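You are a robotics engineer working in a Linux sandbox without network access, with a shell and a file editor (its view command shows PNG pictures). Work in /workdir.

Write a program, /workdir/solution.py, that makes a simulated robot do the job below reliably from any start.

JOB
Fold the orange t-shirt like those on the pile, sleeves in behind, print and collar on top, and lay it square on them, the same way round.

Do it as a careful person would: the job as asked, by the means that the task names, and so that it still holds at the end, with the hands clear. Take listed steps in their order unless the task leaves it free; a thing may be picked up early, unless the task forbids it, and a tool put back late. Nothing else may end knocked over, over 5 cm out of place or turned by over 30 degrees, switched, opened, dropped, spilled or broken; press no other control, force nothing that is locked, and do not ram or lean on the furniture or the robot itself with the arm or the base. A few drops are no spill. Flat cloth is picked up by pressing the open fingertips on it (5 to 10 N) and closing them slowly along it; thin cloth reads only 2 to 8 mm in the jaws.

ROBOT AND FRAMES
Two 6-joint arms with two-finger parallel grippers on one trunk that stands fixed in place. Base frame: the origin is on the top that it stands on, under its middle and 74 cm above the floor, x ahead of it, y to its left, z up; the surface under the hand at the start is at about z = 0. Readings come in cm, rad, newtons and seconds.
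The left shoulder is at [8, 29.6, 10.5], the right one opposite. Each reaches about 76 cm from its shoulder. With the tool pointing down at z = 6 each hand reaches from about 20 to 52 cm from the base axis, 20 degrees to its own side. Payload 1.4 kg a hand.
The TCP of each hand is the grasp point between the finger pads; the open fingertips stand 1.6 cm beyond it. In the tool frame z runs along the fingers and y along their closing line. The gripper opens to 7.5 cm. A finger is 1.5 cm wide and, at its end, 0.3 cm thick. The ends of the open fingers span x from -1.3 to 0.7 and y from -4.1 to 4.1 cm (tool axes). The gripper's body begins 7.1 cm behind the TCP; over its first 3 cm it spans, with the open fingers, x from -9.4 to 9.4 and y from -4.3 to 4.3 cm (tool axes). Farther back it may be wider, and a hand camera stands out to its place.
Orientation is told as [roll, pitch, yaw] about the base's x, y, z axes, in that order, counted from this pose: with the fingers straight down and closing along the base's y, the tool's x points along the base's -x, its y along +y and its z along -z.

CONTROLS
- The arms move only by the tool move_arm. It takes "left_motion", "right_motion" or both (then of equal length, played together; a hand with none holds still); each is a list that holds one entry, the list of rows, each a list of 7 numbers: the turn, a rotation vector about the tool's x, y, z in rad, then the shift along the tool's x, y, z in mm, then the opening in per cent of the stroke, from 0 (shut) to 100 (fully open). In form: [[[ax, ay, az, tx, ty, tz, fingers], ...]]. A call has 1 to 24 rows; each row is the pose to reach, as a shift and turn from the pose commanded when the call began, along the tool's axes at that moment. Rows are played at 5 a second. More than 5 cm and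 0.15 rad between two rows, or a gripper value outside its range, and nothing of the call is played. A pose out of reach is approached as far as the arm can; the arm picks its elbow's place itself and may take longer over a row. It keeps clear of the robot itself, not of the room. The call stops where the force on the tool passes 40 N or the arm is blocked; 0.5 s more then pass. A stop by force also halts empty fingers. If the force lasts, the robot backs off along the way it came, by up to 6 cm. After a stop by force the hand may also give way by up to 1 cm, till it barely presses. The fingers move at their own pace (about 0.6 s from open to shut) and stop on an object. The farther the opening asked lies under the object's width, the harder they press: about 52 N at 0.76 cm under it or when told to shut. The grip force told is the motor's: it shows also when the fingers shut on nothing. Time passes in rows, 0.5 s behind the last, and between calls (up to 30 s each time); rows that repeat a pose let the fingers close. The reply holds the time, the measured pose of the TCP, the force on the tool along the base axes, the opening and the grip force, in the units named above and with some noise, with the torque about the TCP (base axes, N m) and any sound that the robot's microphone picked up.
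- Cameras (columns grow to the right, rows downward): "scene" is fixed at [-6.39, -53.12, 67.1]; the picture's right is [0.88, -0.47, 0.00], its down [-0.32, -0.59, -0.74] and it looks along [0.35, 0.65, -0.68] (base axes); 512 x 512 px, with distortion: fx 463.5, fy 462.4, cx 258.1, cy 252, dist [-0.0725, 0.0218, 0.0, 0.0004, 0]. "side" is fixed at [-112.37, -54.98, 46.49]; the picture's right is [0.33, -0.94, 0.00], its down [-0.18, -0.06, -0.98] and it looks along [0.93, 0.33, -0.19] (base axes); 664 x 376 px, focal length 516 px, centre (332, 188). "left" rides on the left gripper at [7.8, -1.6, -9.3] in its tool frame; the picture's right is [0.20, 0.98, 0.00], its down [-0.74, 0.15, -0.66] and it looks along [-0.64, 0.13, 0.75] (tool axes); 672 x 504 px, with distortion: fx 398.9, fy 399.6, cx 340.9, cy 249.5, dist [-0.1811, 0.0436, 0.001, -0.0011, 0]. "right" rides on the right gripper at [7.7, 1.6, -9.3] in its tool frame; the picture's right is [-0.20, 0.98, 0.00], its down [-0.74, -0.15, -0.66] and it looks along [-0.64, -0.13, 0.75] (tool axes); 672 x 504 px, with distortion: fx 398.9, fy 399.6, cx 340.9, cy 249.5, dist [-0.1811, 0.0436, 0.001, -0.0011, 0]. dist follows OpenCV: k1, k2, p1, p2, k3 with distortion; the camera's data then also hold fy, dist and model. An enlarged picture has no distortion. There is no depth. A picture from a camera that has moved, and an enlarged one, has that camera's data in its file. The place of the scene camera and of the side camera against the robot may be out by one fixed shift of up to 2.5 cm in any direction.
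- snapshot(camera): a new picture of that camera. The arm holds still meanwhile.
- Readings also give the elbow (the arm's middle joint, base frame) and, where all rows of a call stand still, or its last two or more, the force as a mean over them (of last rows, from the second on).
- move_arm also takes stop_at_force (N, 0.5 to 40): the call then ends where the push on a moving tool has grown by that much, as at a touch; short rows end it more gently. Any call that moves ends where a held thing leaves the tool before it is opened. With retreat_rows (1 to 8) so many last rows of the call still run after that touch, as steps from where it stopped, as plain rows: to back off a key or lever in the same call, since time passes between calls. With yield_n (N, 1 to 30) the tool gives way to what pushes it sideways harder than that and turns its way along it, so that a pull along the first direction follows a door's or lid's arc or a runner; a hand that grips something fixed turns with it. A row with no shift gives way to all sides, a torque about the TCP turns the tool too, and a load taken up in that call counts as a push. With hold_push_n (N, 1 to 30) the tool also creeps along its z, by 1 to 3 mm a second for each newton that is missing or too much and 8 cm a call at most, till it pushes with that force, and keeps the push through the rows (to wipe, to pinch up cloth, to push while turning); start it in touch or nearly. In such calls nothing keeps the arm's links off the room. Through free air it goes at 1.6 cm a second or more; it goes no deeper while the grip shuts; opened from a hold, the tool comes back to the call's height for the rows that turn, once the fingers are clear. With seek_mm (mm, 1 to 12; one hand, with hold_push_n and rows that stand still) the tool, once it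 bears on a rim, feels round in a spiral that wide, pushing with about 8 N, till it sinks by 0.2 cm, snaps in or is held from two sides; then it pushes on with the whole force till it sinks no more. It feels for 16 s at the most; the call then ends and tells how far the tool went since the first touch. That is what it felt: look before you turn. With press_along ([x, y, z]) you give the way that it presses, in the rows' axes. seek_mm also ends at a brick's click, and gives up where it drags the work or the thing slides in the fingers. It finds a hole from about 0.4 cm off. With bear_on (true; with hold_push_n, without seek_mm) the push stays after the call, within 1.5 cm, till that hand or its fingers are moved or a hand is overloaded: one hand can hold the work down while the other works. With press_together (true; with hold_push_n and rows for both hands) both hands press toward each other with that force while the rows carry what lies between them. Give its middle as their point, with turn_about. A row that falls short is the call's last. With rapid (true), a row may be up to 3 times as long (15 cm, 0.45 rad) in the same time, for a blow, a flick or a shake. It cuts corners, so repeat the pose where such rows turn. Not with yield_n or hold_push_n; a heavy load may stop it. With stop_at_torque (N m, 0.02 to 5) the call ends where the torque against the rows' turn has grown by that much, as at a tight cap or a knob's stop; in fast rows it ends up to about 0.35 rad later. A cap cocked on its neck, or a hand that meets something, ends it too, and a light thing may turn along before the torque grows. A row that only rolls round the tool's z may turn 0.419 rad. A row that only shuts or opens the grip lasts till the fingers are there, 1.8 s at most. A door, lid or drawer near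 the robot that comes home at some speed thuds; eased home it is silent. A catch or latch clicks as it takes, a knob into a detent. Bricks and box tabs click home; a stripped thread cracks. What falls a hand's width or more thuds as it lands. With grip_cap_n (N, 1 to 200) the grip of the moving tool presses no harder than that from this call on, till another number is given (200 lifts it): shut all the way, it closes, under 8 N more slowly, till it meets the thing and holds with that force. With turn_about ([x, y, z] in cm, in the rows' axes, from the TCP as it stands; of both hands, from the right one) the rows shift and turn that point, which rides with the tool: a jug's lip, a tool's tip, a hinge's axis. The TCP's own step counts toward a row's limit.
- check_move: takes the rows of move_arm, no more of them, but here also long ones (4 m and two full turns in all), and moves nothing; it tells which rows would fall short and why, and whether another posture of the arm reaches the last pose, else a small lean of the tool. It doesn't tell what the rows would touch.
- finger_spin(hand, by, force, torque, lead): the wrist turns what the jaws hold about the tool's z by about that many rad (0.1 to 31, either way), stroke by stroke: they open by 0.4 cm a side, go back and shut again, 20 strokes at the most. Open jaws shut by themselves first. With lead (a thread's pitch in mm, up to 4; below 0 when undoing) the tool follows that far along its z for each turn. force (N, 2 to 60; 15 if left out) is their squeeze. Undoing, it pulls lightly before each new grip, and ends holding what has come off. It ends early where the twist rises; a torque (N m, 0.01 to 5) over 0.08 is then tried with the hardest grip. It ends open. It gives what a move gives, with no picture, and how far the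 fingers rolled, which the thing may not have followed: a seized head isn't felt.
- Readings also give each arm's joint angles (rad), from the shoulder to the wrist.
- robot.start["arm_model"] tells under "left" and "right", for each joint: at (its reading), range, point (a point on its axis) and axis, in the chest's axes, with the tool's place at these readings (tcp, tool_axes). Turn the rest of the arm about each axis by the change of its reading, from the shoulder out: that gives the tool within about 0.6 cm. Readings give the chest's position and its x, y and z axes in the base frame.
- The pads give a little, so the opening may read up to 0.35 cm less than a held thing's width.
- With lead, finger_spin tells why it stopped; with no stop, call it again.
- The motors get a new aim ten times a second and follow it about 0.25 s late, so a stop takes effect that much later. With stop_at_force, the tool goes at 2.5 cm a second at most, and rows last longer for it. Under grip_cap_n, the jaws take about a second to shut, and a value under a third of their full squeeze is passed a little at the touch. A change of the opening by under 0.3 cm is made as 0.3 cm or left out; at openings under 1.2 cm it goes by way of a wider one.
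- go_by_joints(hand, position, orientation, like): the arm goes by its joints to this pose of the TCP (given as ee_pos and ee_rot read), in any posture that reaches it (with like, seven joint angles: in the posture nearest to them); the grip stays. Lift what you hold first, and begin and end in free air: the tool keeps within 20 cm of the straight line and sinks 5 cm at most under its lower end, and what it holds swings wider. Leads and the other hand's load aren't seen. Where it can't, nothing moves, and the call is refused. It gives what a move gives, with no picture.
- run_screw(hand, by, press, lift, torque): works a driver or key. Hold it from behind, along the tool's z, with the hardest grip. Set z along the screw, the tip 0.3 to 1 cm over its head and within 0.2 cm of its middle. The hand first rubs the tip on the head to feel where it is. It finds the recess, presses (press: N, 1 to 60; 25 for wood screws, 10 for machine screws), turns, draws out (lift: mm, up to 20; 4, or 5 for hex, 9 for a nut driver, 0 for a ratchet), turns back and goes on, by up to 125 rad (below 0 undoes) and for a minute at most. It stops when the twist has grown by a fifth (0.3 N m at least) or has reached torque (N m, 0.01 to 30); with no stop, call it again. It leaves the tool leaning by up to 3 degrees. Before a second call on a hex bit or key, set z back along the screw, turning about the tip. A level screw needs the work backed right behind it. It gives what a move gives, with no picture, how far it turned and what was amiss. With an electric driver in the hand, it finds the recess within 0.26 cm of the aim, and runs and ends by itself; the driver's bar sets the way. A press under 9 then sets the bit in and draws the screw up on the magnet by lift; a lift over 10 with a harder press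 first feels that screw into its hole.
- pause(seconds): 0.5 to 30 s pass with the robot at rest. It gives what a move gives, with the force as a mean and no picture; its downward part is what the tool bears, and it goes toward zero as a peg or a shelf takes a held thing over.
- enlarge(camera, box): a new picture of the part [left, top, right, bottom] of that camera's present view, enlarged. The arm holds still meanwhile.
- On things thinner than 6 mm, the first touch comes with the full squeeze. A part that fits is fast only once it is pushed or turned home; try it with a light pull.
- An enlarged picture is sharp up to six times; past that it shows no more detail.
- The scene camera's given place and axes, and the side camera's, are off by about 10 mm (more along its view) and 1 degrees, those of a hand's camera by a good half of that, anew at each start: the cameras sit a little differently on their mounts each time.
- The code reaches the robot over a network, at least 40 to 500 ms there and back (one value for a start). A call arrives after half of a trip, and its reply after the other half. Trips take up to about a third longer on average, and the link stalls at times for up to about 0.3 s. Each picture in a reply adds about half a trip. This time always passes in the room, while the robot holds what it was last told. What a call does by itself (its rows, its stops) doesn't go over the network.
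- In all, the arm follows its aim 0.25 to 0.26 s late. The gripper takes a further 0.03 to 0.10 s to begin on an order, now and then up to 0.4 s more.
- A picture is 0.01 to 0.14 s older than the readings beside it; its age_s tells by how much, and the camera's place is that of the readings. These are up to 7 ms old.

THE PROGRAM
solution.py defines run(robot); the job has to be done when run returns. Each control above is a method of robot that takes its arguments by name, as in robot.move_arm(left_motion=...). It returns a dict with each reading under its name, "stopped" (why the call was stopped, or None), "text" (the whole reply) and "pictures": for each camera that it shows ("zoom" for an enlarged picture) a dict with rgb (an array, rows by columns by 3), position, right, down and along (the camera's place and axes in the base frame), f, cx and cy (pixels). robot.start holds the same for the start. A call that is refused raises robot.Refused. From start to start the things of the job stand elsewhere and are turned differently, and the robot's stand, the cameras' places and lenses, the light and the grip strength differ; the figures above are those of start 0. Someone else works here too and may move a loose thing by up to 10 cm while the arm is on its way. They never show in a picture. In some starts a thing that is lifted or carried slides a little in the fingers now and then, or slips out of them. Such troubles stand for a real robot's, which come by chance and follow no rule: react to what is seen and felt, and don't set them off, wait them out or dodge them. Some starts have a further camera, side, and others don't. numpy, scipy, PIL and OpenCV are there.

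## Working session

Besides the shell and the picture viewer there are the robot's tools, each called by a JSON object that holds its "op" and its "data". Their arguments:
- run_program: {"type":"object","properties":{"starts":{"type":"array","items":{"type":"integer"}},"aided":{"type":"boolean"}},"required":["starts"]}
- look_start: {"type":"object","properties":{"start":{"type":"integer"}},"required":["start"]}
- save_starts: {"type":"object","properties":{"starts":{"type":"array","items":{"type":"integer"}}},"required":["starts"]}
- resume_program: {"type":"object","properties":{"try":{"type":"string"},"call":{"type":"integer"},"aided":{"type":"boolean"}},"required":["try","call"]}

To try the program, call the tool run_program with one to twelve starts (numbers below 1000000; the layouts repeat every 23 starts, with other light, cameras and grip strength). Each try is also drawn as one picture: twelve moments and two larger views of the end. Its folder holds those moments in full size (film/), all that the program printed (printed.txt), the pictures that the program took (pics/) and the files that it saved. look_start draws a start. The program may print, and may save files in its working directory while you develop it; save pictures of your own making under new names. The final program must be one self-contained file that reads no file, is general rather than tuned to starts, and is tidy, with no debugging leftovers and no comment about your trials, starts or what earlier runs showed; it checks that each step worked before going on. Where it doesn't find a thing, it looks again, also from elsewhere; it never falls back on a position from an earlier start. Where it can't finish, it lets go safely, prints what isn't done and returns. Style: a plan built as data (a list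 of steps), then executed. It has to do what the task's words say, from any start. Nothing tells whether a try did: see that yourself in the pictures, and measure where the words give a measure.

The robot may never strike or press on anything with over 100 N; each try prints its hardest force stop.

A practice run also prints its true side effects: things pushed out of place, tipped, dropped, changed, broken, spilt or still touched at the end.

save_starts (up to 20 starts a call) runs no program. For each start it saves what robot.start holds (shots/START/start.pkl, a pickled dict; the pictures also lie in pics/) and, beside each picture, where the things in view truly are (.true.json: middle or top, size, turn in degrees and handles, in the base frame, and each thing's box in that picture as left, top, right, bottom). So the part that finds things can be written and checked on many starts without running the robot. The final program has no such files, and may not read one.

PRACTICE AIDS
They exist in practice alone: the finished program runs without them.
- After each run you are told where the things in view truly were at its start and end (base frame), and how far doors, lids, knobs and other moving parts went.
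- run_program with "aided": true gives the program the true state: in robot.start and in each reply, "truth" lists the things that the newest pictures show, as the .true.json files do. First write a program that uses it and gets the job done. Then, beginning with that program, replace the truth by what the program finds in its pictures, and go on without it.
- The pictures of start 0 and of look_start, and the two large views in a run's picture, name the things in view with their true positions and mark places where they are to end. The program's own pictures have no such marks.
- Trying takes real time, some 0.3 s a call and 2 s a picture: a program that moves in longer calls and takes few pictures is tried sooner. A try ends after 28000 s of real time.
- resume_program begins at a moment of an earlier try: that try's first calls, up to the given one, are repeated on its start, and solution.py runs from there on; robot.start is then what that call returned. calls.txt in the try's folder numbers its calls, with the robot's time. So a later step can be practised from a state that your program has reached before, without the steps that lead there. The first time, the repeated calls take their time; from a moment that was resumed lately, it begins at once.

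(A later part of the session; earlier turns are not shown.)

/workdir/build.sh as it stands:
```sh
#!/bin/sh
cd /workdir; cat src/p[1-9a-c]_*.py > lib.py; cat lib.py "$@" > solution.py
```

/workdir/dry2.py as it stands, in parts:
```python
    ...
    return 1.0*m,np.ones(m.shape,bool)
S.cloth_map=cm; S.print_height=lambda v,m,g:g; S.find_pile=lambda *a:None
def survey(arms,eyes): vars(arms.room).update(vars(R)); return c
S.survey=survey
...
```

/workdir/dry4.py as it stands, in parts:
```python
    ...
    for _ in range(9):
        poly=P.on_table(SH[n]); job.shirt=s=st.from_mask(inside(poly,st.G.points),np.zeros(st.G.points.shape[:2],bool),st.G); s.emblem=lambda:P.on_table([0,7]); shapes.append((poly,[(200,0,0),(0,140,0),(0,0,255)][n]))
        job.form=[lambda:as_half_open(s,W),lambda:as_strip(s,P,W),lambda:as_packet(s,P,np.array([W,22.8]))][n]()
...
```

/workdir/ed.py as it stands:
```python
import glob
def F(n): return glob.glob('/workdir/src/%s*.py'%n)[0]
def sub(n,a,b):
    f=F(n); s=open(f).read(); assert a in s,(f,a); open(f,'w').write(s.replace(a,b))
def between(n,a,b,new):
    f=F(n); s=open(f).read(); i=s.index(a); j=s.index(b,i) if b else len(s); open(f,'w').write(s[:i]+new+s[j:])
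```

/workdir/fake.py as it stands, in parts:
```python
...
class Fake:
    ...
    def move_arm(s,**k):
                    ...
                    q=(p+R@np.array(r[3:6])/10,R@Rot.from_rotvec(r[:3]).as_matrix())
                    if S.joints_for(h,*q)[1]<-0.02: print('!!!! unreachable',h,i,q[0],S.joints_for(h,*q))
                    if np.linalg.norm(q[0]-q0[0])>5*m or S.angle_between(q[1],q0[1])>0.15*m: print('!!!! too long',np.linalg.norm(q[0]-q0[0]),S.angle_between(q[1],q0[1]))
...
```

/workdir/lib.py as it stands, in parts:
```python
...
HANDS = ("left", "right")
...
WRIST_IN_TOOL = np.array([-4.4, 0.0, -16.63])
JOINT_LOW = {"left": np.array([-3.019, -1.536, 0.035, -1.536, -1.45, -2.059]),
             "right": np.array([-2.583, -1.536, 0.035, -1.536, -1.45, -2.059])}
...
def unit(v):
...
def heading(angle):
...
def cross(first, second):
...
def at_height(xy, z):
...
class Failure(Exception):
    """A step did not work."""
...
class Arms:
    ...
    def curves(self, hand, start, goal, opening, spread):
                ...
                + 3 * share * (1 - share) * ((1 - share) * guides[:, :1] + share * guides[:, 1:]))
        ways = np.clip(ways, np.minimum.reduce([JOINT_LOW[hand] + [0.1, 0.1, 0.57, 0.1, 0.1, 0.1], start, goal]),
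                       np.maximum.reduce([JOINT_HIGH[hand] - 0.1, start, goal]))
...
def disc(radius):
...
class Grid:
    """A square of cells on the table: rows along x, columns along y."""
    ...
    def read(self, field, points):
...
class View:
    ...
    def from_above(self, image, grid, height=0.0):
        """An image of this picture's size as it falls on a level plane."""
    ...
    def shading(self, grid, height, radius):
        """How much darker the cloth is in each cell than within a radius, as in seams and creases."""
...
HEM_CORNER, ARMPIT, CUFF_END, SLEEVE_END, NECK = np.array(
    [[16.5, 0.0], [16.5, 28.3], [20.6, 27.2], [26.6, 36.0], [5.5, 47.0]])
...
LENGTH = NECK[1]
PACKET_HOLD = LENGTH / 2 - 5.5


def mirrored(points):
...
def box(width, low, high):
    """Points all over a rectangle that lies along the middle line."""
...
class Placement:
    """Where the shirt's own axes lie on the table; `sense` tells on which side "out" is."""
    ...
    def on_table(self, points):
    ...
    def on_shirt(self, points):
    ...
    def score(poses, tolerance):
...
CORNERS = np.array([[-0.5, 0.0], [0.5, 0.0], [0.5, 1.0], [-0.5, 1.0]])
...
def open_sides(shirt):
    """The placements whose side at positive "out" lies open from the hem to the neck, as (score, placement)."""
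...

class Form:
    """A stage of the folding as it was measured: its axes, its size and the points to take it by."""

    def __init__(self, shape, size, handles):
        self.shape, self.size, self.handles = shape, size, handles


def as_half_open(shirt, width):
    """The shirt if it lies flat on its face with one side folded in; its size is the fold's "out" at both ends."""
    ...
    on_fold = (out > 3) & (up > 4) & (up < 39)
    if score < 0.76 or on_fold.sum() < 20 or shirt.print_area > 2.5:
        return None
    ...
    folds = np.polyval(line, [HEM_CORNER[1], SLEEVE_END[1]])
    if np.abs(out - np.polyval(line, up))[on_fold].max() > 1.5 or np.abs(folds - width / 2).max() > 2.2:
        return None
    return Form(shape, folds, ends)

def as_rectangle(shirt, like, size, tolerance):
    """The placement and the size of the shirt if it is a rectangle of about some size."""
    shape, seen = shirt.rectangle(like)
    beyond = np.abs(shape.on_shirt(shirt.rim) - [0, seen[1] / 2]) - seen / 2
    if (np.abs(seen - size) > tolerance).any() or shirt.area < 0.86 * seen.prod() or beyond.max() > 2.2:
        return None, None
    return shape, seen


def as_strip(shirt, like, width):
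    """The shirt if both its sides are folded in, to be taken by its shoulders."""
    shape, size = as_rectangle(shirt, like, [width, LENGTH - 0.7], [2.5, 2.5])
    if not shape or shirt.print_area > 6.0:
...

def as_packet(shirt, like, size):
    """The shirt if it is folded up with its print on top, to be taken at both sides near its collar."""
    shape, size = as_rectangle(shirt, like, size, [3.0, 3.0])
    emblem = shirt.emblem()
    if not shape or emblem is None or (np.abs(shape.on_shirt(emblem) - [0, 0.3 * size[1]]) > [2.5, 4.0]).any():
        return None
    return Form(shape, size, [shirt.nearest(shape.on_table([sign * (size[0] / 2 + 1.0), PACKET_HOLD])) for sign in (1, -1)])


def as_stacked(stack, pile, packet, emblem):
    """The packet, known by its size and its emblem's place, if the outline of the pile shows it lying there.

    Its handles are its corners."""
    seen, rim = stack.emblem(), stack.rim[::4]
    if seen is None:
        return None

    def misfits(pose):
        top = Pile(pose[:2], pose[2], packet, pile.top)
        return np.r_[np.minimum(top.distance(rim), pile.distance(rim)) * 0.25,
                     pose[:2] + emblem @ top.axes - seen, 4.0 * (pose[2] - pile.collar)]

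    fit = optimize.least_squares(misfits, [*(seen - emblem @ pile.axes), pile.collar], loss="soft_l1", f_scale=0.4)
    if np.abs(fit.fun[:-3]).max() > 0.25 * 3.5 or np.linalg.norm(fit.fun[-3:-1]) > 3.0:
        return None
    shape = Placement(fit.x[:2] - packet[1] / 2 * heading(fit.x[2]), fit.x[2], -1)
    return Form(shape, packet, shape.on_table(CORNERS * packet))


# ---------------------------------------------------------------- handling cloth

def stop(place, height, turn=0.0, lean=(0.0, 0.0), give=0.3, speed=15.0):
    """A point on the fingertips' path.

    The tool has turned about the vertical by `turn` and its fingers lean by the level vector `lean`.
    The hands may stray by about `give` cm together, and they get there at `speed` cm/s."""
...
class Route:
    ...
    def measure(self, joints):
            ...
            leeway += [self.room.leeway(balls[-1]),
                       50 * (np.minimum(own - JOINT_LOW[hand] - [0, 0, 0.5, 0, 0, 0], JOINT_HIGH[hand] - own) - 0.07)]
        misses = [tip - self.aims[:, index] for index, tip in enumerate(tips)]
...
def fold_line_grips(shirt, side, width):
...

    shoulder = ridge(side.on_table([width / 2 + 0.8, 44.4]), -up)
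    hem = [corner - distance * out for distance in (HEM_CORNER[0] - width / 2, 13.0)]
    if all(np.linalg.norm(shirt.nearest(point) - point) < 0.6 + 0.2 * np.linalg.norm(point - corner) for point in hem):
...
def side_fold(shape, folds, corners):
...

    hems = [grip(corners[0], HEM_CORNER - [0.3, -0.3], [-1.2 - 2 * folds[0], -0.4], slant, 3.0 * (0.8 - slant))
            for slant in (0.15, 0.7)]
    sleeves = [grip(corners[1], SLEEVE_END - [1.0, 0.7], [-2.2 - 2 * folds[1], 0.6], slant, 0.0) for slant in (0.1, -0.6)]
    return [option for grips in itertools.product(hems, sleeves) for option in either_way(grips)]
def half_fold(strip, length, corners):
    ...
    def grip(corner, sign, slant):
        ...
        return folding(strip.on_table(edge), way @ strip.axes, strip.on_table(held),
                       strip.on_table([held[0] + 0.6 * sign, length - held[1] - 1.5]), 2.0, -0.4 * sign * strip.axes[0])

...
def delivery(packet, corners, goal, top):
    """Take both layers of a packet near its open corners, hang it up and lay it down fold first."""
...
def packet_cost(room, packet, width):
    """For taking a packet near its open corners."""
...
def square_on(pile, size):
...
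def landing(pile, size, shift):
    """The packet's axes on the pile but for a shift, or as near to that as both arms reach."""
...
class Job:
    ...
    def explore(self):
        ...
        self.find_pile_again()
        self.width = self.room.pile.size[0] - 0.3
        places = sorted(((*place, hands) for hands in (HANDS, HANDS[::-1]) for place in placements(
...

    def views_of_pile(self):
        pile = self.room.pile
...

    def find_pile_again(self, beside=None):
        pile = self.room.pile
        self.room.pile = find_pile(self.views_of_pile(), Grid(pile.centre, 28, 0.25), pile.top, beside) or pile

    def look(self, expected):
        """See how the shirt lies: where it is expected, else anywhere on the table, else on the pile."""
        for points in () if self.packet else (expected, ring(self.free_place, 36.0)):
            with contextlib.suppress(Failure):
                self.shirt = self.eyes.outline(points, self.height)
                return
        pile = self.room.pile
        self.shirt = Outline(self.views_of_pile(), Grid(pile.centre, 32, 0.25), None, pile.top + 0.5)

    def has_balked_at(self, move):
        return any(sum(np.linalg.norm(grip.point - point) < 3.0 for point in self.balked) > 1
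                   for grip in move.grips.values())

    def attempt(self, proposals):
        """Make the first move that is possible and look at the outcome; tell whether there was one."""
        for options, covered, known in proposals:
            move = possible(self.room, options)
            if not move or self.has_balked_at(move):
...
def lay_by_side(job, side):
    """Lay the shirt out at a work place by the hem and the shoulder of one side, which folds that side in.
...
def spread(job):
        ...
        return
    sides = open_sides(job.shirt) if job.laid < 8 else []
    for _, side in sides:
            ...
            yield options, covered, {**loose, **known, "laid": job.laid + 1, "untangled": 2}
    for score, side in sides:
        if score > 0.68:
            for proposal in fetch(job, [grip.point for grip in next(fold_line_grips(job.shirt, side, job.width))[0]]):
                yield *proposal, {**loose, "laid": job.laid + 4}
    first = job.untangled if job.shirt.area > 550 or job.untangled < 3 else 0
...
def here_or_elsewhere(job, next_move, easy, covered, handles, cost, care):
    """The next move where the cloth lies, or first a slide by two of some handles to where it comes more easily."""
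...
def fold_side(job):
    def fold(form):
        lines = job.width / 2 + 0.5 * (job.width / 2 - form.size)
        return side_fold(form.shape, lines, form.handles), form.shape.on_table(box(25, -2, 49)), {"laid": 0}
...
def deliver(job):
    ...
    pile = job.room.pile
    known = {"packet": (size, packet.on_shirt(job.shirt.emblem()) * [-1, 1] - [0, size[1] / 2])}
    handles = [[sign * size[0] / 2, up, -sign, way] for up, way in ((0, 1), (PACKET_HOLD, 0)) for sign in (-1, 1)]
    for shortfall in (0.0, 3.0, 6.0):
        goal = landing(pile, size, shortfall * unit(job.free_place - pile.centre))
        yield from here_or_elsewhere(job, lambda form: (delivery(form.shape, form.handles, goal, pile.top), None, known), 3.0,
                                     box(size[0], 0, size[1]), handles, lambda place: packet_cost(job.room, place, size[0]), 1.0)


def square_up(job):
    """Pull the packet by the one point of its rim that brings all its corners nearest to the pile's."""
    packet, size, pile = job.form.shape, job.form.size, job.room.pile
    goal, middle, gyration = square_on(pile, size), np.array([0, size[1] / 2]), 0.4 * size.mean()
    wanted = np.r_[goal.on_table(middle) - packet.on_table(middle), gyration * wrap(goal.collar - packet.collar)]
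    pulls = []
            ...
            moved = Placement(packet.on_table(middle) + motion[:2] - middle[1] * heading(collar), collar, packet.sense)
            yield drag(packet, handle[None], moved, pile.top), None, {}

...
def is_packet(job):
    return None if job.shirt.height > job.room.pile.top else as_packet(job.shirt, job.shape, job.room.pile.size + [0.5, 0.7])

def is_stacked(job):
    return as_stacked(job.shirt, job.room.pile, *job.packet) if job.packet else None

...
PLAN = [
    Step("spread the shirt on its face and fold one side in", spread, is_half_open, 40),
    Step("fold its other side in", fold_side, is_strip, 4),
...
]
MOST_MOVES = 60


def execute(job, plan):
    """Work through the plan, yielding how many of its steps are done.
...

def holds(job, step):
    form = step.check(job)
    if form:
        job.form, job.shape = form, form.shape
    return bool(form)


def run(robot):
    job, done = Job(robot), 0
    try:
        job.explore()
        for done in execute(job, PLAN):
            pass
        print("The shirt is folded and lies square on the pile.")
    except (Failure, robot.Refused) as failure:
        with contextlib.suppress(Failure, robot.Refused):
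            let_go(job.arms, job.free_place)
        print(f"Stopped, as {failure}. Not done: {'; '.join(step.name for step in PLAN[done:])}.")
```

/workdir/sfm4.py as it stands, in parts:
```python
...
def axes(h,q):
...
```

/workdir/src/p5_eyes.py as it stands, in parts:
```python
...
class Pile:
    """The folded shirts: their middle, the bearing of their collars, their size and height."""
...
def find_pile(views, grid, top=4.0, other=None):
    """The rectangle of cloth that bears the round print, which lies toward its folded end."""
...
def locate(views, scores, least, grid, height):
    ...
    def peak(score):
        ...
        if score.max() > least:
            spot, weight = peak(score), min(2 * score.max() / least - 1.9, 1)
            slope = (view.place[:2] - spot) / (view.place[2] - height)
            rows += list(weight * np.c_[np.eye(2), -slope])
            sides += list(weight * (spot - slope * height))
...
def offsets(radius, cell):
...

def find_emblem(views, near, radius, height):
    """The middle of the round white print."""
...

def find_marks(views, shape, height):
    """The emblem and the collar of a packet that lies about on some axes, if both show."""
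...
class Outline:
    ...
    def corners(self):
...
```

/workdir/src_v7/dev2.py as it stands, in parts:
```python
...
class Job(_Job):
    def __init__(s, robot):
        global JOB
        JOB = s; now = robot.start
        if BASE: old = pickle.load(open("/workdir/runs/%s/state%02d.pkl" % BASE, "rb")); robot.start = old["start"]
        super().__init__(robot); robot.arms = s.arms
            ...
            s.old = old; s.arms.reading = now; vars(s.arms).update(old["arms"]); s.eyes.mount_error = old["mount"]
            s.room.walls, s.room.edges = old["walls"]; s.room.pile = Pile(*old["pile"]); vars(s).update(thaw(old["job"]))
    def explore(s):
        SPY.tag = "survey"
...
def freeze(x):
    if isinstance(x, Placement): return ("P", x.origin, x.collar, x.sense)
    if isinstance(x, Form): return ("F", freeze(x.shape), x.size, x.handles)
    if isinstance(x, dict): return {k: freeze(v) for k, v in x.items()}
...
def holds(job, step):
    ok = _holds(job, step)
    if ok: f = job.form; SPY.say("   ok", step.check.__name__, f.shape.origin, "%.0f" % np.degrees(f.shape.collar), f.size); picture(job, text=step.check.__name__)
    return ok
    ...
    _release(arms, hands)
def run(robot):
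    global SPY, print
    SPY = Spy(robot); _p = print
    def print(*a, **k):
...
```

```bash
cd /workdir && export OMP_NUM_THREADS=1 && cat > e47.py <<'EOF'
from ed import *
between('p5','def find_emblem(','def find_marks','''def mean_under(kernel, values, seen):
    """The mean of the values that are seen under a kernel around each cell; it fades where little is seen."""
    kernel = kernel / kernel.sum()
    return cv2.filter2D(values * seen, -1, kernel) / np.maximum(cv2.filter2D(seen, -1, kernel), 0.65)


def find_emblem(views, near, radius, height):
    """The middle of the round white print."""
    grid, scores = Grid(near, radius + 6, 0.25), []
    distance = np.linalg.norm(offsets(5.5, grid.cell), axis=-1)
    for view in views:
        cloth = [view.from_above(mask, grid, height) for mask in (view.cloth, view.clear)]
        scores.append(mean_under(np.abs(distance - 4.9) < 0.6, *cloth) + mean_under(distance < 3.6, 1 - cloth[0], cloth[1]) - 1)
    return locate(views, (np.linalg.norm(grid.points - near, axis=-1) < radius) * scores, 0.55, grid, height)


def find_collar(views, emblem, way):
    """The middle of the arc that the collar's seam forms, in about some direction from the emblem."""
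    grid, height, scores = Grid(emblem[:2] + 12 * way, 12, 0.125), emblem[2] - 1.0, []
    around, out = offsets(8.0, grid.cell), grid.points - emblem[:2]
    distance = np.linalg.norm(around, axis=-1)
    seam, chest = ((np.abs(distance - radius) < width) & (around @ way < -0.3 * distance)
                   for radius, width in ((5.7, 0.15), (7.1, 0.4)))
    for view in views:
        lines = cv2.dilate(np.clip(view.shading(grid, height, 0.7) / 0.1 - 0.3, 0, 1), disc(3))
        seen = view.from_above(view.clear, grid, height)
        scores.append(mean_under(seam, lines, seen) - 0.7 * mean_under(chest, lines, seen))
    allowed = (np.abs(np.linalg.norm(out, axis=-1) - 13.6) < 1.8) & (np.abs(cross(out, way)) < 6)
    return locate(views, allowed * scores, 0.4, grid, height)


''')
between('p6','class Form:','def as_half_open','''class Form:
    """A stage of the folding as it was measured: its axes, its size, the points to take it by and its marks."""

    def __init__(self, shape, size, handles, marks=None):
        self.shape, self.size, self.handles, self.marks = shape, size, handles, marks


''')
sub('p6','score < 0.76 or','score < 0.83 or')
sub('p6','''    if np.abs(out - np.polyval(line, up))[on_fold].max() > 1.5 or np.abs(folds - width / 2).max() > 2.2:
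''','''    bulge = np.abs(out - np.polyval(line, up))[on_fold].max()
    if bulge > 1.5 or (np.abs(folds - width / 2) > [2.5, 2.0]).any() or np.ptp(folds) > 2.9:
''')
between('p6','def as_rectangle(','def as_strip','''def as_rectangle(shirt, like, size, tolerance):
    """The placement and the size of the shirt if it is a rectangle of about some size."""
    shape, seen = shirt.rectangle(like)
    beyond = np.abs(shape.on_shirt(shirt.rim) - [0, seen[1] / 2]) - seen / 2
    if (np.abs(seen - size) > tolerance).any() or shirt.area < 0.88 * seen.prod() or beyond.max() > min(tolerance):
        return None, None
    return shape, seen


''')
sub('p6','[width, LENGTH - 0.7], [2.5, 2.5])','[width, LENGTH - 0.7], [2.2, 2.5])')
between('p6','def as_packet(',None,'''def as_packet(shirt, like, size):
    """The shirt if it is smooth and folded up with its print and collar on top, to be taken at both sides."""
    shape, size = as_rectangle(shirt, like, size, [2.1, 1.7])
    marks = find_marks(shirt.views, shape, shirt.height + 1.2) if shape else None
    if marks is None or np.abs(shape.on_shirt(marks)[:, 0]).max() > 2.1:
        return None
    if crease_area(shirt.views, shape, size, marks[1]) > MOST_CREASES:
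        return None
    handles = [shirt.nearest(shape.on_table([sign * (size[0] / 2 + 1.0), PACKET_HOLD])) for sign in (1, -1)]
    return Form(shape, size, handles, shape.on_shirt(marks))


def as_stacked(stack, like, packet, pile):
    """The packet, known by its size and its marks, if it lies in shape on the pile. Its handles are its corners."""
    marks = find_marks(stack.views, like, stack.height + 1.2)
    if marks is None:
        return None
    off_pile = pile.distance(stack.rim_at([1.0, pile.top - 1.0])[:, ::4]).min(0)
    rim = stack.rim_at([pile.top - 0.5, pile.top + 1.5])[:, ::4]
    known = mirrored(packet.marks) - [0, packet.size[1] / 2]

    def misfits(guess):
        top = Pile(guess[:2], guess[2], guess[3:], pile.top)
        return np.r_[0.25 * np.minimum(top.distance(rim).min(0), off_pile),
                     (top.centre + known @ top.axes - marks[:, :2]).ravel(), 0.5 * (top.size - packet.size)]

    fit = optimize.least_squares(misfits, [*(marks[0, :2] - known[0] @ pile.axes), pile.collar, *packet.size],
                                 loss="soft_l1", f_scale=0.4)
    size = fit.x[3:]
    shape = Placement(fit.x[:2] - size[1] / 2 * heading(fit.x[2]), fit.x[2], -1)
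    as_stacked.info = (4 * fit.fun[:-6].max(), fit.fun[-6:-2], size, crease_area(stack.views, shape, size, marks[1]))
    if fit.fun[:-6].max() > 0.25 * 2.5 or np.abs(fit.fun[-6:-2]).max() > 2.0:
        return None
    return Form(shape, size, shape.on_table(CORNERS * size), shape.on_shirt(marks))
''')
sub('p6','PACKET_HOLD = LENGTH / 2 - 5.5\n','PACKET_HOLD = LENGTH / 2 - 5.5\nMOST_CREASES = 3.5\n')
# sizes
sub('p8','[width / 2 + 0.8, 44.4]','[width / 2 + 0.2, 44.5]')
sub('p8','(HEM_CORNER[0] - width / 2, 13.0)','(HEM_CORNER[0] + 0.8 - width / 2, 13.0)')
sub('p8','[-1.2 - 2 * folds[0], -0.4]','[-0.9 - 2 * folds[0], -0.4]')
sub('p8','[-2.2 - 2 * folds[1], 0.6]','[-1.7 - 2 * folds[1], 0.6]')
sub('p8','held[0] + 0.6 * sign, length - held[1] - 1.5]','held[0] + 0.5 * sign, length - held[1] - 2.1]')
sub('pa','self.room.pile.size[0] - 0.3','self.room.pile.size[0] - 0.6')
between('pa','    def views_of_pile(self):','    def has_balked_at','''    def find_pile_again(self, beside=None):
        pile = self.room.pile
        for margin in (0.0, 14.0):
            views = self.eyes.close_ups(Pile(pile.centre, pile.collar, pile.size + margin, pile.top))
            found = find_pile(views, Grid(pile.centre, 30, 0.25), pile.top, beside)
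            if found:
                self.room.pile = found
                return

    def look(self, expected):
        """See how the shirt lies: where it is expected, else anywhere on the table, else on the pile."""
        for points in () if self.packet else (expected, ring(self.free_place, 36.0)):
            with contextlib.suppress(Failure):
                self.shirt = self.eyes.outline(points, self.height)
                return
        pile = self.room.pile
        shift = self.shape.origin - square_on(pile, self.packet.size).origin if self.packet else np.zeros(2)
        stack = Pile(pile.centre + shift / 2, pile.collar, pile.size + np.abs(pile.axes @ shift) + 1.0, pile.top + 1.3)
        self.shirt = Outline(self.eyes.close_ups(stack), Grid(stack.centre, 32, 0.25), None, stack.top)

''')
between('pa','    sides = open_sides(job.shirt) if','    for score, side in sides:','''    least = np.interp(job.laid, range(6), [0.58, 0.72, 0.8, 0.85, 0.88, 1.0])
    sides = [(score, side) for score, side in open_sides(job.shirt) if score > least]
    for _, side in sides:
        for options, covered, known in lay_by_side(job, side):
            yield options, covered, {**loose, **known, "laid": job.laid + 1, "untangled": 0}
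''')
sub('pa','job.laid + 4}','job.laid + 0.5}')
sub('pa','0.5 * (job.width / 2 - form.size)','0.6 * (job.width / 2 - form.size)')
between('pa','    known = {"packet": (size','def square_up','''    handles = [[sign * size[0] / 2, up, -sign, way] for up, way in ((0, 1), (PACKET_HOLD, 0)) for sign in (-1, 1)]
    for shortfall in (0.0, 3.0, 6.0):
        goal = landing(pile, size, shortfall * unit(job.free_place - pile.centre))

        def carry(form):
            return delivery(form.shape, form.handles, goal, pile.top), None, {"packet": job.form, "shape": goal}

        yield from here_or_elsewhere(job, carry, 3.0, box(size[0], 0, size[1]), handles,
                                     lambda place: packet_cost(job.room, place, size[0]), 1.0)


''')
sub('pa','moved, pile.top), None, {}','moved, pile.top), None, {"shape": moved}')
sub('pa','job.room.pile.size + [0.5, 0.7]','job.room.pile.size + [0.8, 0.8]')
sub('pa','as_stacked(job.shirt, job.room.pile, *job.packet)','as_stacked(job.shirt, job.shape, job.packet, job.room.pile)')
between('pb','def execute(','def run(','''def holds(job, step):
    form = step.check(job)
    if form:
        job.form, job.shape = form, form.shape
    return bool(form)


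def steps_done(job, plan, before):
    """How many steps of the plan the shirt now shows to be done."""
    done = before
    while done < len(plan) and holds(job, plan[done]):
        done += 1
    while 0 < done <= before and not holds(job, plan[done - 1]):
        done -= 1
    return done


def execute(job, plan):
    """Work through the plan, yielding how many of its steps are done.

    After each move the shirt is looked at, twice if work seems undone, and the work goes on from the last step
    whose outcome holds. A step that makes no headway sends it back to the beginning."""
    done = tries = 0
    for _ in range(MOST_MOVES):
        before = done
        if tries < plan[done].tries and job.attempt(plan[done].propose(job)):
            done = steps_done(job, plan, before)
            if done < before:
                job.look(job.shirt.rim[::25])
                done = steps_done(job, plan, before)
        elif done:
            done, job.laid = 0, 99
        else:
            raise Failure("no move is left to try")
        tries = tries + 1 if done == before else 0
        yield done
        if done == len(plan):
            return
    raise Failure("too many moves did not work")


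''')
sub('pb','MOST_MOVES = 60','MOST_MOVES = 150')
sub('pb','is_half_open, 40)','is_half_open, 80)')
EOF
python e47.py; ./build.sh; python u15.py; python lv.py | cut -c1-150
```

```text
93 8 [2.2 6.3] [ 1.5 -2.6] [2.6 1.7] crease [0.4 0.5] size [23.  22.6] fill 0.95 beyond 1.8
95 9 [-0.1  6.8] [-0.3 -1. ] [2.2 0.9] crease [0.  0.  0.2 0.1] size [23.5 21.9] fill 0.98 beyond 1.3
101 16 [-0.   7.3] [-1.7 -1.9] [2.6 1.5] crease [0. 0.] size [23.3 22.8] fill 1.00 beyond 0.7
106 13 [0.8 7.5] [ 1.  -1.1] [2.6 1.7] crease [0. 0.] size [23.6 22.4] fill 0.96 beyond 0.9
108 10 [1.6 5.8] [ 2.6 -2.2] [2.5 1. ] crease [3.1 4.5] size [25.2 22.1] fill 0.98 beyond 1.2
113 12 [0.9 8.4] [-0.  -0.3] [2.6 1.6] crease [0.2 0.1] size [23.3 23. ] fill 1.00 beyond 1.3
301 7 [1.7 6.1] [ 3. -2.] [2.2 1.4] crease [0. 0.] size [23.5 21.9] fill 0.99 beyond 1.2
69 13 [1.6 8.6] [ 0.6 -0.2] [2.4 1.5] crease [2.7 1.2] size [24.8 22.7] fill 0.99 beyond 1.2
69 14 [1.8 8.4] [ 0.8 -0.6] [2.4 1.4] crease [0. 0.] size [24.2 23.1] fill 0.99 beyond 0.9
79 7 [1.2 8.6] [ 0.4 -1.4] [1.6 1.2] crease [0.  0.2 0.4 1.2] size [24.5 23.2] fill 0.96 beyond 1.1
278 9 [0.8 8.9] [ 3.3 -1.6] [2.4 1.5] crease [1.1 0.9] size [27.  23.5] fill 0.94 beyond 1.5
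70 10 [0.6 9.1] [5.7 0.9] [2.9 2.2] crease [ 5.8 18. ] size [23.4 21.4] fill 1.00 beyond 0.8
101 27 [-1.4 -1.1] -3.0 [21.9 22.2] 2.9 | [-0.4 -0.7] -3.0 [21.3 22.1] 3.0 marks [1.  7.1] [ 1.6 -1.7] [3.9 2.9]
102 27 [ 0.6 -0.8] -2.0 [20.6 22.1] 3.9 | None marks [1.9 6.7] [ 0.8 -1.1] [4.  3.1]
103 27 [-1.  -0.7] -2.5 [21.4 21.6] 3.3 | [-0.5 -0.6] -4.5 [20.4 21.6] 3.3 marks [0.5 6.3] [ 1.3 -0.9] [4.1 2.8]
106 27 [-0.3 -0.5] -3.0 [21.  21.3] 3.1 | [ 0.1 -0.5] -3.0 [20.6 22.4] 3.2 marks [0.5 7.1] [ 1.  -1.5] [3.7 2.5]
108 27 [-1.7 -2. ] -2.5 [21.5 22.1] 4.0 | [-1.5 -2. ] -2.0 [21.  22.4] 3.4 marks [0.3 7.4] [ 1.  -1.1] [3.5 2.7]
113 31 [-0.4 -0.1] -1.5 [20.9 22.6] 4.7 | None marks [0.2 7.4] [ 0.3 -1.4] [4.6 3.6]
301 27 [ 0.6 -0.2] 3.0 [20.6 22.3] 3.8 | None marks
92 27 [-0.5 -0.7] -4.5 [21.5 22.4] 3.7 | [-0.2 -0.8] -4.5 [20.9 22.8] 3.8 marks [0.7 7.6] [ 0.9 -1. ] [4.2 3.1]
93 37 [-0.4 -0.6] -1.5 [20.8 22.4] 4.4 | None marks [0.4 7.2] [ 0.9 -1.3] [4.3 3.2]
95 27 [0.2 1. ] -1.0 [21.3 21.5] 3.1 | [0.8 0.8] -1.0 [20.5 22.5] 3.0 marks [0.2 7.3] [ 0.8 -1.5] [3.9 2.9]
97 27 [-0.3 -0.8] -4.5 [21.4 22.3] 3.0 | [ 0.2 -0.5] -1.0 [20.7 23.2] 3.0 marks [1.3 8.1] [ 1.2 -1.6] [4.2 3. ]
98 27 [0.5 0.9] -0.5 [21.5 21.3] 2.7 | [1.3 0.7] -1.0 [21.2 22.8] 2.7 marks [0.9 7.6] [ 1.6 -1.6] [3.7 2.6]
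```

```bash
cd /workdir && export OMP_NUM_THREADS=1 && cat > e48.py <<'EOF'
from ed import *
sub('p5','''            spot, weight = peak(score), min(2 * score.max() / least - 1.9, 1)
            slope = (view.place[:2] - spot) / (view.place[2] - height)
''','''            spot = peak(score)
            slope = (view.place[:2] - spot) / (view.place[2] - height)
            weight = min(2 * score.max() / least - 1.9, 1) / (1 + 2 * slope @ slope)
''')
s=open('dry2.py').read()
s=s.replace("S.print_height=lambda v,m,g:g;","S.find_marks=lambda v,sh,h:S.at_height(st['P'].on_table([[0,7.5],[0,21.5]]),h) if st.get('sh') is PACK else None; S.crease_area=lambda *a:0;").replace('W=20.2','W=20.6')
open('dry2.py','w').write(s)
s=open('dry4.py').read()
s=s.replace(" s.emblem=lambda:P.on_table([0,7]);"," s.views=0; lib.find_marks=lambda v,sh,h:at_height(P.on_table([[0,7.5],[0,21.5]]),h); lib.crease_area=lambda *a:0;")
open('dry4.py','w').write(s)
sub('dev2','x.size, x.handles)','x.size, x.handles, x.marks)')
sub('dev2','''    if ok: f = job.form;''','''    if step.check is is_packet and job.shirt.height < 2:
        o = job.shirt; sh, size = o.rectangle(job.shape); m = find_marks(o.views, sh, 2.5)
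        SPY.say("   packet", size, "fill %.2f beyond %.1f" % (o.area / size.prod(), (np.abs(sh.on_shirt(o.rim) - [0, size[1] / 2]) - size / 2).max()), *(() if m is None else (*sh.on_shirt(m), "crease %.1f" % crease_area(o.views, sh, size, m[1]))))
    if step.check is is_stacked and job.packet:
        SPY.say("   stack", *[np.round(x, 1) for x in vars(as_stacked).pop("info", ())])
        if ok: p = job.room.pile; SPY.say("   seen corners", *(job.form.handles - p.centre) @ p.axes.T, "marks", *(job.form.shape.on_table(job.form.marks) - p.centre) @ p.axes.T)
    if ok: f = job.form;''')
sub('dev2','''vars(s).update(thaw(old["job"]))''','''vars(s).update(thaw(old["job"]))
            if isinstance(s.packet, tuple): s.packet = None''')
EOF
python e48.py; ./build.sh src/dev2.py src/x4.py; python lv.py | cut -c1-90; grep -n "Enough\|BASE" src/dev2.py | head; cat src/x3.py; python dry2.py 9 1
```

```text
101 27 [-1.4 -1.1] -3.0 [21.9 22.2] 3.7 | [-0.7 -0.7] -3.0 [20.8 21.8] 3.6 marks [1.  7.1]
102 27 [ 0.6 -0.8] -2.0 [20.6 22.1] 4.1 | None marks [1.9 6.7] [ 0.8 -1. ] [4.  3.1]
103 27 [-1.  -0.7] -2.5 [21.4 21.6] 3.6 | [-0.5 -0.7] -4.5 [20.3 21.3] 3.6 marks [0.5 6.3]
106 27 [-0.3 -0.5] -3.0 [21.  21.3] 3.2 | [ 0.1 -0.6] -3.0 [20.5 22.4] 3.2 marks [0.5 7.1]
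108 27 [-1.7 -2. ] -2.5 [21.5 22.1] 3.9 | [-1.4 -2. ] -4.0 [20.9 22.4] 3.6 marks [0.5 7.4]
113 31 [-0.4 -0.1] -1.5 [20.9 22.6] 4.5 | None marks [0.2 7.3] [ 0.4 -1.5] [4.2 3.2]
301 27 [ 0.6 -0.2] 3.0 [20.6 22.3] 4.0 | None marks
92 27 [-0.5 -0.7] -4.5 [21.5 22.4] 3.8 | [-0.3 -0.8] -3.5 [20.9 22.7] 3.9 marks [0.7 7.6] 
93 37 [-0.4 -0.6] -1.5 [20.8 22.4] 4.3 | None marks [0.5 7.2] [ 0.9 -1.3] [4.2 3.1]
95 27 [0.2 1. ] -1.0 [21.3 21.5] 3.4 | [0.8 0.7] -1.5 [20.3 22.4] 3.2 marks [0.2 7.3] [ 0.
97 27 [-0.3 -0.8] -4.5 [21.4 22.3] 3.6 | [ 0.2 -0.6] -1.5 [20.3 22.9] 3.7 marks [1.3 8.1] 
98 27 [0.5 0.9] -0.5 [21.5 21.3] 3.4 | [1.1 0.7] -3.0 [20.9 22.2] 3.3 marks [0.9 7.6] [ 1.
49:class Enough(Exception): pass
50:LIMIT, REAL, BASE, SNAP = 9999, 3000, None, True
61:        if BASE: old = pickle.load(open("/workdir/runs/%s/state%02d.pkl" % BASE, "rb")); robot.start = old["start"]
63:        if BASE:
69:        if BASE:
93:        if SPY.t - SPY.begin > LIMIT or time.time() - SPY.t0 > REAL: raise Enough()
152:    except Enough: SPY.say("ENOUGH")

if int(time.time() * 1e5) % 2: UNTANGLING[1] = stretch
REAL = 2300
L9 string_out:0 string_out:0 stretch:0 lay_by_side:0 lay_by_side:0 lay_by_side:0 side_fold:1 turn/miss/lean -25/-2/0 -9/4/16 packet [20.6 46.2] fill 1.00 beyond 0.7 drag:2 turn/miss/lean -107/-16/8 -107/-97/28 packet [20.6 46.3] fill 1.00 beyond 0.7 drag:2 turn/miss/lean -11/-1/4 -11/-1/0 packet [20.6 46.3] fill 1.00 beyond 0.6 half_fold:1 turn/miss/lean -87/-1/36 87/7/16 packet [20.5 22.8] fill 1.00 beyond 0.4 [-0.1  7.5] [ 0.4 21.5] crease 0.0 delivery:1 turn/miss/lean 82/-4/25 82/-2/8 stack 5.2 [ 0.2 -0.1 -0.1 -0. ] [19.6 22.6] 0 stack 5.2 [ 0.2 -0.1 -0.1 -0. ] [19.6 22.6] 0 string_out:0 string_out:0 stretch:0 lay_by_side:0 lay_by_side:0 side_fold:1 turn/miss/lean -25/-2/0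 -9/2/4 packet [20.5 46.4] fill 1.00 beyond 0.6 drag:2 turn/miss/lean -105/1/0 -105/-94/28 packet [20.6 46.3] fill 1.00 beyond 0.7 !! Stopped, as too many moves did not work. Not done: fold its collar over onto its hem; lay it on the pile; set it square on the pile. 44
```

```bash
cd /workdir && export OMP_NUM_THREADS=1 && cat > e49.py <<'EOF'
from ed import *
s=open('dry2.py').read()
s=s.replace("def survey(arms,eyes)","S.Outline.rim_at=lambda s,h:np.array([s.rim]*len(h))\ndef survey(arms,eyes)")
open('dry2.py','w').write(s)
sub('dev2','''        global JOB
        JOB = s; now = robot.start
''','''        global JOB, BASE
        JOB = s; now = robot.start
        if isinstance(BASE, list):
            def when(b): return float(re.search(r"LOOK %d @\\d+ t=(\\d+)" % b[1], open("/workdir/runs/%s/brief.txt" % b[0]).read()).group(1))
            BASE = min(BASE, key=lambda b: abs(when(b) - now["t"])); robot.say("BASE", BASE)
''')
sub('dev2','''def run(robot):
    global SPY, print
''','''STEP, BACK = 0, True
def run(robot):
    global SPY, print
    if STEP:
        code = open("/workdir/src/pb_plan.py").read(); code = code[code.index("def execute"):code.index("def run")]
        exec(code.replace("done = tries = 0", "tries = 0; done = steps_done(job, plan, STEP)").replace("yield done", "yield done\\n        if not done and not BACK: raise Enough()"), globals())
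''')
EOF
python e49.py; ./build.sh src/dev2.py src/x4.py; python dry2.py 9 1 | sed 's/.*half_fold/half_fold/'; cat > src/x5.py <<'EOF'

BASE = [("038_start101", 16), ("038_start113", 12), ("038_start106", 13), ("038_start95", 9)]
STEP, BACK = 2, False
EOF
./build.sh src/dev2.py src/x5.py; grep -h "LOOK 16 " runs/038_start101/brief.txt; grep -h "LOOK 12 " runs/038_start113/brief.txt; grep -h "LOOK 13 " runs/038_start106/brief.txt; grep -h "LOOK 9 " runs/038_start95/brief.txt; cat > u23.py <<'EOF'
from st import *
for d,n in [("038_start101", 16), ("038_start113", 12), ("038_start106", 13), ("038_start95", 9)]:
    job=job_for(d,n); print(steps_done(job,PLAN,2),job.room.pile.size,job.form.size)
EOF
python u23.py
```

```text
!!!! unreachable right 11 [ 49.  -51.   19.6] (array([-0.5,  0.8,  0.4,  1.5,  0.1, -0.3]), np.float64(-0.021043406630041783))
!!!! unreachable right 12 [ 51.  -49.4  15.1] (array([-0.4,  0.9,  0.4,  1.5,  0.1, -0.5]), np.float64(-0.024160537062742016))
half_fold:1 turn/miss/lean -87/-1/36 87/7/16 packet [20.5 22.8] fill 1.00 beyond 0.4 [-0.1  7.5] [ 0.4 21.5] crease 0.0 delivery:1 turn/miss/lean 82/-4/25 82/-2/8 stack 0.2 [ 0.1 -0.1 -0.2  0. ] [20.4 22.7] 0 seen corners [ 4.2 -4.7] [-16.2  -5.3] [-16.9  17.4] [ 3.5 18. ] marks [-6.2  2.5] [-6.9 16.5] drag:0 turn/miss/lean -1/0/16 !! The shirt is folded and lies square on the pile. 27
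LOOK 16 @358 t=582 real=2590 cpu=75 area 530 print 65 views 2
LOOK 12 @294 t=581 real=2513 cpu=61 area 534 print 58 views 2
LOOK 13 @255 t=461 real=1745 cpu=63 area 506 print 45 views 2
LOOK 9 @221 t=446 real=1982 cpu=48 area 502 print 38 views 4
3 [21.5 22.5] [23.3 22.8]
3 [20.9 22.6] [23.3 23. ]
3 [20.9 22.7] [23.6 22.4]
3 [20.6 22.7] [23.5 21.9]
```

```bash
cd /workdir && export OMP_NUM_THREADS=1 && sed -i "s/print('!!!! unreachable',h,i,/print('!!!! unreachable',S.SPY.n+1,h,i,/" fake.py && ./build.sh src/dev2.py src/x4.py && python dry2.py 9 1 | grep '!!!!' | cut -c1-40; python - <<'EOF'
import sys; sys.path.insert(0,'/workdir')
from ed import *
between('dev2','            def when(b):','        if BASE: old','''            def off(b): o = pickle.load(open("/workdir/runs/%s/state%02d.pkl" % b, "rb"))["arms"]["command"]; return sum(np.linalg.norm(o[h][0] - now[h + "_ee_pos"]) for h in HANDS)
            BASE = min(BASE, key=off); robot.say("BASE", BASE)
''')
EOF
grep -n "R2[0-9](" /tmp/dry/9/dev.txt | cut -c1-200 | head -20
```

```text
!!!! unreachable 203 right 11 [ 49.  -51
!!!! unreachable 203 right 12 [ 51.  -49
34:#29 work move real=3 t=22.2 R24(29.3,-6.7,28.0) e(-0.9,-0.2,0.6) F(0.3,0.3,0.1) w0.3
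91:#75 work move real=9 t=84.5 L21(10.8,10.7,1.5) e(-0.3,-0.3,-0.1) F(-0.7,0.2,-0.5) w0.3 R21(22.6,-37.2,1.9) e(0.5,0.1,0.3) F(0.3,0.3,0.1) w0.3
109:#88 work move real=12 t=103.1 L21(11.0,8.3,1.4) e(-0.8,-0.2,-0.2) F(-0.7,0.2,-0.5) w0.3 R21(22.3,-34.7,2.1) e(0.7,0.1,0.4) F(0.3,0.3,0.1) w0.3
127:#101 work move real=14 t=121.9 L21(11.0,8.3,1.4) e(-0.8,-0.2,-0.2) F(-0.7,0.2,-0.5) w0.3 R21(22.3,-34.7,2.0) e(0.7,0.1,0.4) F(0.3,0.3,0.1) w0.3
164:#126 work move real=19 t=155.8 L22(50.0,-16.8,2.0) e(0.4,-0.5,1.4) F(-0.7,0.2,-0.5) w0.3 R22(16.5,3.8,1.5) e(0.8,1.0,0.8) F(0.3,0.3,0.1) w0.3
203:#153 work move real=23 t=186.1 L23(55.1,-1.5,3.1) e(0.5,-0.5,1.1) F(-0.7,0.2,-0.5) w0.3 R23(50.0,-17.4,2.6) e(0.9,-0.3,0.6) F(0.3,0.3,0.1) w0.3
245:#188 work move real=26 t=212.5 L24(32.8,-37.6,25.7) e(-1.4,-0.4,1.7) F(-0.7,0.2,-0.5) w0.3 R24(45.4,-45.8,24.6) e(-0.4,-0.4,0.6) F(0.3,0.3,0.1) w0.3
```

```bash
cd /workdir && grep -A8 "^#200 " /tmp/dry/9/dev.txt | cut -c1-200
```

```text
#200 look11 move real=27 t=225.7 L3(19.2,8.9,35.2) e(-0.8,0.7,-0.1) F(-0.7,0.2,-0.5) w7.5 R3(36.5,-43.2,34.7) e(-0.4,0.5,0.8) F(0.3,0.3,0.1) w7.5
#201 look11 paus real=27 t=225.7
#202 look11 snap real=27 t=225.7
LOOK 11 @201 t=226 real=27 cpu=28 area 692 print 50 views 3
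   TRUE corners [-38.5   8.2] [-44.8  27.7] [-56.3  31.9] [-60.4  13. ] neck [-55.7  30.2] top 8.0 piles ([50.5, -45.1], -28.0) ([49.7, -44.6], -31.0)
   stack 0.2 [ 0.1 -0.1 -0.2  0. ] [20.4 22.7] 0
   seen corners [ 4.2 -4.7] [-16.2  -5.3] [-16.9  17.4] [ 3.5 18. ] marks [-6.2  2.5] [-6.9 16.5]
   ok is_stacked [ 42.4 -46.6] 64 [20.4 22.7]
  > drag/square_up [ 42.4 -46.6] 63 -1 [ 44.6 -55.2] 63 -1 4.1 cost 0.3 after 0 R[ 50.9 -49.1]
```

```bash
cd /workdir && export OMP_NUM_THREADS=1 && python - <<'EOF'
import sys; sys.path.insert(0,'/workdir')
from ed import *
sub('p1','-1.536, 0.035, -1.536','-1.536, 0.5, -1.536')
sub('p2','JOINT_LOW[hand] + [0.1, 0.1, 0.57, 0.1, 0.1, 0.1]','JOINT_LOW[hand] + 0.1')
sub('p7',' - [0, 0, 0.5, 0, 0, 0]','')
EOF
./build.sh src/dev2.py src/x4.py && python dry2.py 9 1 | sed 's/.*half_fold/half_fold/'; ./build.sh src/dev2.py src/x5.py
```

```text
half_fold:1 turn/miss/lean -87/-1/36 87/7/16 packet [20.5 22.8] fill 1.00 beyond 0.4 [-0.1  7.5] [ 0.4 21.5] crease 0.0 delivery:1 turn/miss/lean 82/-4/25 82/-2/8 stack 0.2 [ 0.1 -0.1 -0.2  0. ] [20.4 22.7] 0 seen corners [ 4.2 -4.7] [-16.2  -5.3] [-16.9  17.4] [ 3.5 18. ] marks [-6.2  2.5] [-6.9 16.5] drag:0 turn/miss/lean -1/0/16 !! The shirt is folded and lies square on the pile. 31
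```

{"op": "resume_program", "data": {"try": "038_start106", "call": 255, "aided": true}}

```text
start 106: the program ran to its end; ended at 541 s after 54 calls; force stops 0; side effects: none; picture: runs/039_start106/film.png
truly, at the start (base frame, cm): orange t-shirt middle [19.1, -10.0, 2.6], its own corners (two of the hem, then the upper outer ends) [[14.2, -9.6, 0.2], [20.2, -11.0, 2.7], [7.7, -4.7, 0.2], [19.2, -18.8, 0.1]], the middle of its top edge [23.3, 1.9, 0.3], 20% lying open; folded orange t-shirt middle [40.6, -37.4, 3.1], turned -64.0 degrees; folded orange t-shirt middle [40.2, -37.1, 1.0], turned -66.0 degrees
truly, at the end (base frame, cm): orange t-shirt middle [39.8, -38.2, 5.6], its own corners (two of the hem, then the upper outer ends) [[49.2, -37.2, 4.9], [54.3, -39.9, 5.3], [44.2, -43.3, 6.3], [35.4, -34.4, 5.7]], the middle of its top edge [49.6, -31.8, 4.3], 30% lying open; folded orange t-shirt middle [40.6, -37.2, 3.1], turned -63.0 degrees; folded orange t-shirt middle [40.2, -37.0, 1.0], turned -66.0 degrees
```

{"op": "resume_program", "data": {"try": "038_start101", "call": 358, "aided": true}}

```text
start 101: the program ran to its end; ended at 693 s after 82 calls; force stops 0; side effects: none; picture: runs/040_start101/film.png
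truly, at the start (base frame, cm): orange t-shirt middle [16.2, -4.9, 2.6], its own corners (two of the hem, then the upper outer ends) [[11.4, -6.4, 0.2], [17.6, -5.5, 2.7], [3.6, -4.3, 0.2], [19.5, -13.0, 0.1]], the middle of its top edge [15.5, 7.7, 0.3], 20% lying open; folded orange t-shirt middle [50.5, -45.1, 3.1], turned -28.0 degrees; folded orange t-shirt middle [49.7, -44.6, 1.0], turned -31.0 degrees
truly, at the end (base frame, cm): orange t-shirt middle [49.5, -42.2, 4.7], its own corners (two of the hem, then the upper outer ends) [[47.1, -26.5, 1.0], [62.3, -34.3, 1.6], [52.1, -45.0, 5.0], [45.0, -36.6, 4.7]], the middle of its top edge [60.2, -37.9, 5.7], 32% lying open; folded orange t-shirt middle [50.4, -45.2, 3.1], turned -28.0 degrees; folded orange t-shirt middle [49.7, -44.6, 1.0], turned -30.0 degrees
```

```bash
cd /workdir; ls runs | tail -3; cat runs/039*/brief.txt runs/040*/brief.txt | cut -c1-200
```

```text
038_start98
039_start106
040_start101
BASE ('038_start106', 13)
   packet [23.6 22.4] fill 0.96 beyond 0.9 [0.8 7.5] [ 1.  21.3] crease 0.0
   ok is_packet [32.3 -3.7] -8 [23.6 22.4]
  > drag/here_or_elsewhere [32.3 -3.7] -7 -1 [30.  -5.3] 0 -1 cost 0.3 after 2 R[ 32.1 -15. ] L[34.5  6.6]
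   turn/miss/lean 9/-0/8 9/3/0
   widths 0.42 0.3
LOOK 1 @20 t=490 real=76 cpu=5 area 503 print 38 views 2
   pile [ 40.5 -37.6] -67.0 [20.8 22.3] 2.6 true ([40.6, -37.4], -64.0) ([40.2, -37.1], -66.0)
   TRUE hem, sleeves [ 4.3 22.8] [-6.9 23.2] [-6.8 12.1] [ 8. 11.] neck [ 1.1 22.5] corners [-11.   23.5] [11.5 22.7] [10.2 -0.4] [-11.1   2. ] top 3.6
   packet [23.5 21.7] fill 0.99 beyond 1.5 [0.8 6.3] [ 1.3 20.1] crease 0.0
   ok is_packet [31.  -5.3] 2 [23.5 21.7]
  > delivery/carry [31.  -5.3] 1 -1 [ 30.4 -42. ] 24 -1 2.9249134477417655 cost 1.8 after 1 L[48.3  6.1] R[ 49.  -15.3]
   turn/miss/lean 22/-3/37 22/-0/8
   widths 0.68 0.68
LOOK 2 @53 t=540 real=200 cpu=9 area 527 print 71 views 3
   pile [ 40.3 -37.6] -66.0 [20.8 22.4] 2.9 true ([40.6, -37.2], -63.0) ([40.2, -37.0], -66.0)
   TRUE corners [11.4 11.1] [-10.8   9.4] [-13.4  -8.2] [  9.1 -11.2] neck [-0.7 10.5] top 8.6 piles ([40.6, -37.2], -63.0) ([40.2, -37.0], -66.0)
   stack 1.0 [-0.4 -0.3 -0.  -0.3] [24.2 20.6] 0.0
   seen corners [11.2 -9.3] [-13.1  -9.6] [-13.3  11. ] [11.  11.2] marks [-2.  -3.2] [-2.7 10.3]
   ok is_stacked [ 31.3 -40.5] 25 [24.2 20.6]
   ok is_square [ 31.3 -40.5] 25 [24.2 20.5]
  !! The shirt is folded and lies square on the pile.
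BASE ('038_start101', 16)
   packet [23.3 22.8] fill 1.00 beyond 0.7 [-0.   7.3] [-1.7 20.9] crease 0.0
   ok is_packet [33.  -4.8] -7 [23.3 22.8]
  > drag/here_or_elsewhere [33.  -4.8] -6 -1 [30.6 -6.6] 1 -1 cost 0.4 after 2 R[ 32.6 -15.3] L[35.5  5.6]
   turn/miss/lean 8/-1/0 8/3/12
   widths 0.46 0.55
LOOK 1 @20 t=609 real=59 cpu=5 area 528 print 47 views 2
   pile [ 49.7 -45.7] -30.0 [21.4 22.8] 2.6 true ([50.4, -45.2], -28.0) ([49.7, -44.6], -30.0)
   TRUE hem, sleeves [ 7.2 23. ] [-11.4  23.6] [-3.9 11.3] [ 4.6 14. ] neck [-2.3 21.7] corners [-12.1  23.3] [12.1 23.5] [10.9  0.4] [-10.    0.3] top 4.1
   packet [23.6 22.8] fill 0.98 beyond 0.9 [0.2 6.8] [-1.6 20.5] crease 0.3
   ok is_packet [30.6 -7. ] 2 [23.6 22.8]
  > delivery/carry [30.6 -7. ] 2 -1 [ 40.5 -47. ] 59 -1 2.620277556828235 cost 2.2 after 1 L[47.8  4.3] R[ 48.7 -17.1]
   turn/miss/lean 57/-4/37 57/-1/8
   widths 0.64 0.72
LOOK 2 @53 t=655 real=165 cpu=9 area 606 print 77 views 3
   pile [ 49.6 -45.7] -30.5 [21.1 22.6] 2.6 true ([50.4, -45.2], -28.0) ([49.7, -44.6], -30.0)
   TRUE corners [ 1.6 -6.7] [ 6.1 15. ] [-15.5  15. ] [-18.1  -3.4] neck [-2.8 13.9] top 8.0 piles ([50.4, -45.2], -28.0) ([49.7, -44.6], -30.0)
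   stack 1.1 [-0.  -1.  -0.3 -0.1] [23.9 17.2] 0.2
   seen corners [ 5.3 -3.1] [-18.7  -2.7] [-18.4  14.4] [ 5.5 14.1] marks [-7.3  2. ] [-4.6 15. ]
   ok is_stacked [ 42.4 -44.8] 59 [23.9 17.2]
  > drag/square_up [ 42.4 -44.8] 58 -1 [ 45.5 -52.7] 57 -1 2.620277556828235 cost 0.3 after 0 R[ 52. -49.]
   turn/miss/lean -1/0/20
   widths 0.2
LOOK 3 @72 t=684 real=224 cpu=11 area 596 print 65 views 3
   TRUE corners [ 9.  -8.1] [11.  10.7] [-15.8  14.4] [-12.9  -6.3] neck [ 5.2 11. ] top 7.8 piles ([50.4, -45.2], -28.0) ([49.7, -44.6], -30.0)
   stack 2.0 [-2.2  0.3 -3.8  3. ] [25.7 22.2] 0.0
LOOK 4 @81 t=692 real=231 cpu=12 area 592 print 67 views 3
   TRUE corners [ 9.  -8.1] [11.  10.7] [-15.8  14.4] [-12.9  -6.3] neck [ 5.2 11. ] top 7.8 piles ([50.4, -45.2], -28.0) ([49.7, -44.6], -30.0)
   stack 2.1 [-2.2  0.3 -3.7  2.9] [25.4 22.2] 0.0
ENOUGH
```

```bash
cd /workdir; ls runs/039_start106/pics runs/039_start106/film | head -60; rm -f v/m.png; python mont.py v/m.png 3 1.1 runs/039_start106/top0[012].png runs/040_start101/top0[123].png
```

```text
runs/039_start106/film:
00_0s.png
01_27s.png
02_52s.png
03_86s.png
04_115s.png
05_144s.png
06_180s.png
07_227s.png
08_291s.png
09_367s.png
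10_457s.png
11_541s.png

runs/039_start106/pics:
299_right.json
299_right.png
302_right.json
302_right.png
305_right.json
305_right.png
318_left.json
318_left.png
319_right.json
319_right.png
322_right.json
322_right.png
325_right.json
325_right.png
328_right.json
328_right.png
336_left.json
336_left.png
337_right.json
337_right.png
340_left.json
340_left.png
341_right.json
341_right.png
346_right.json
346_right.png
350_right.json
350_right.png
353_right.json
353_right.png
```

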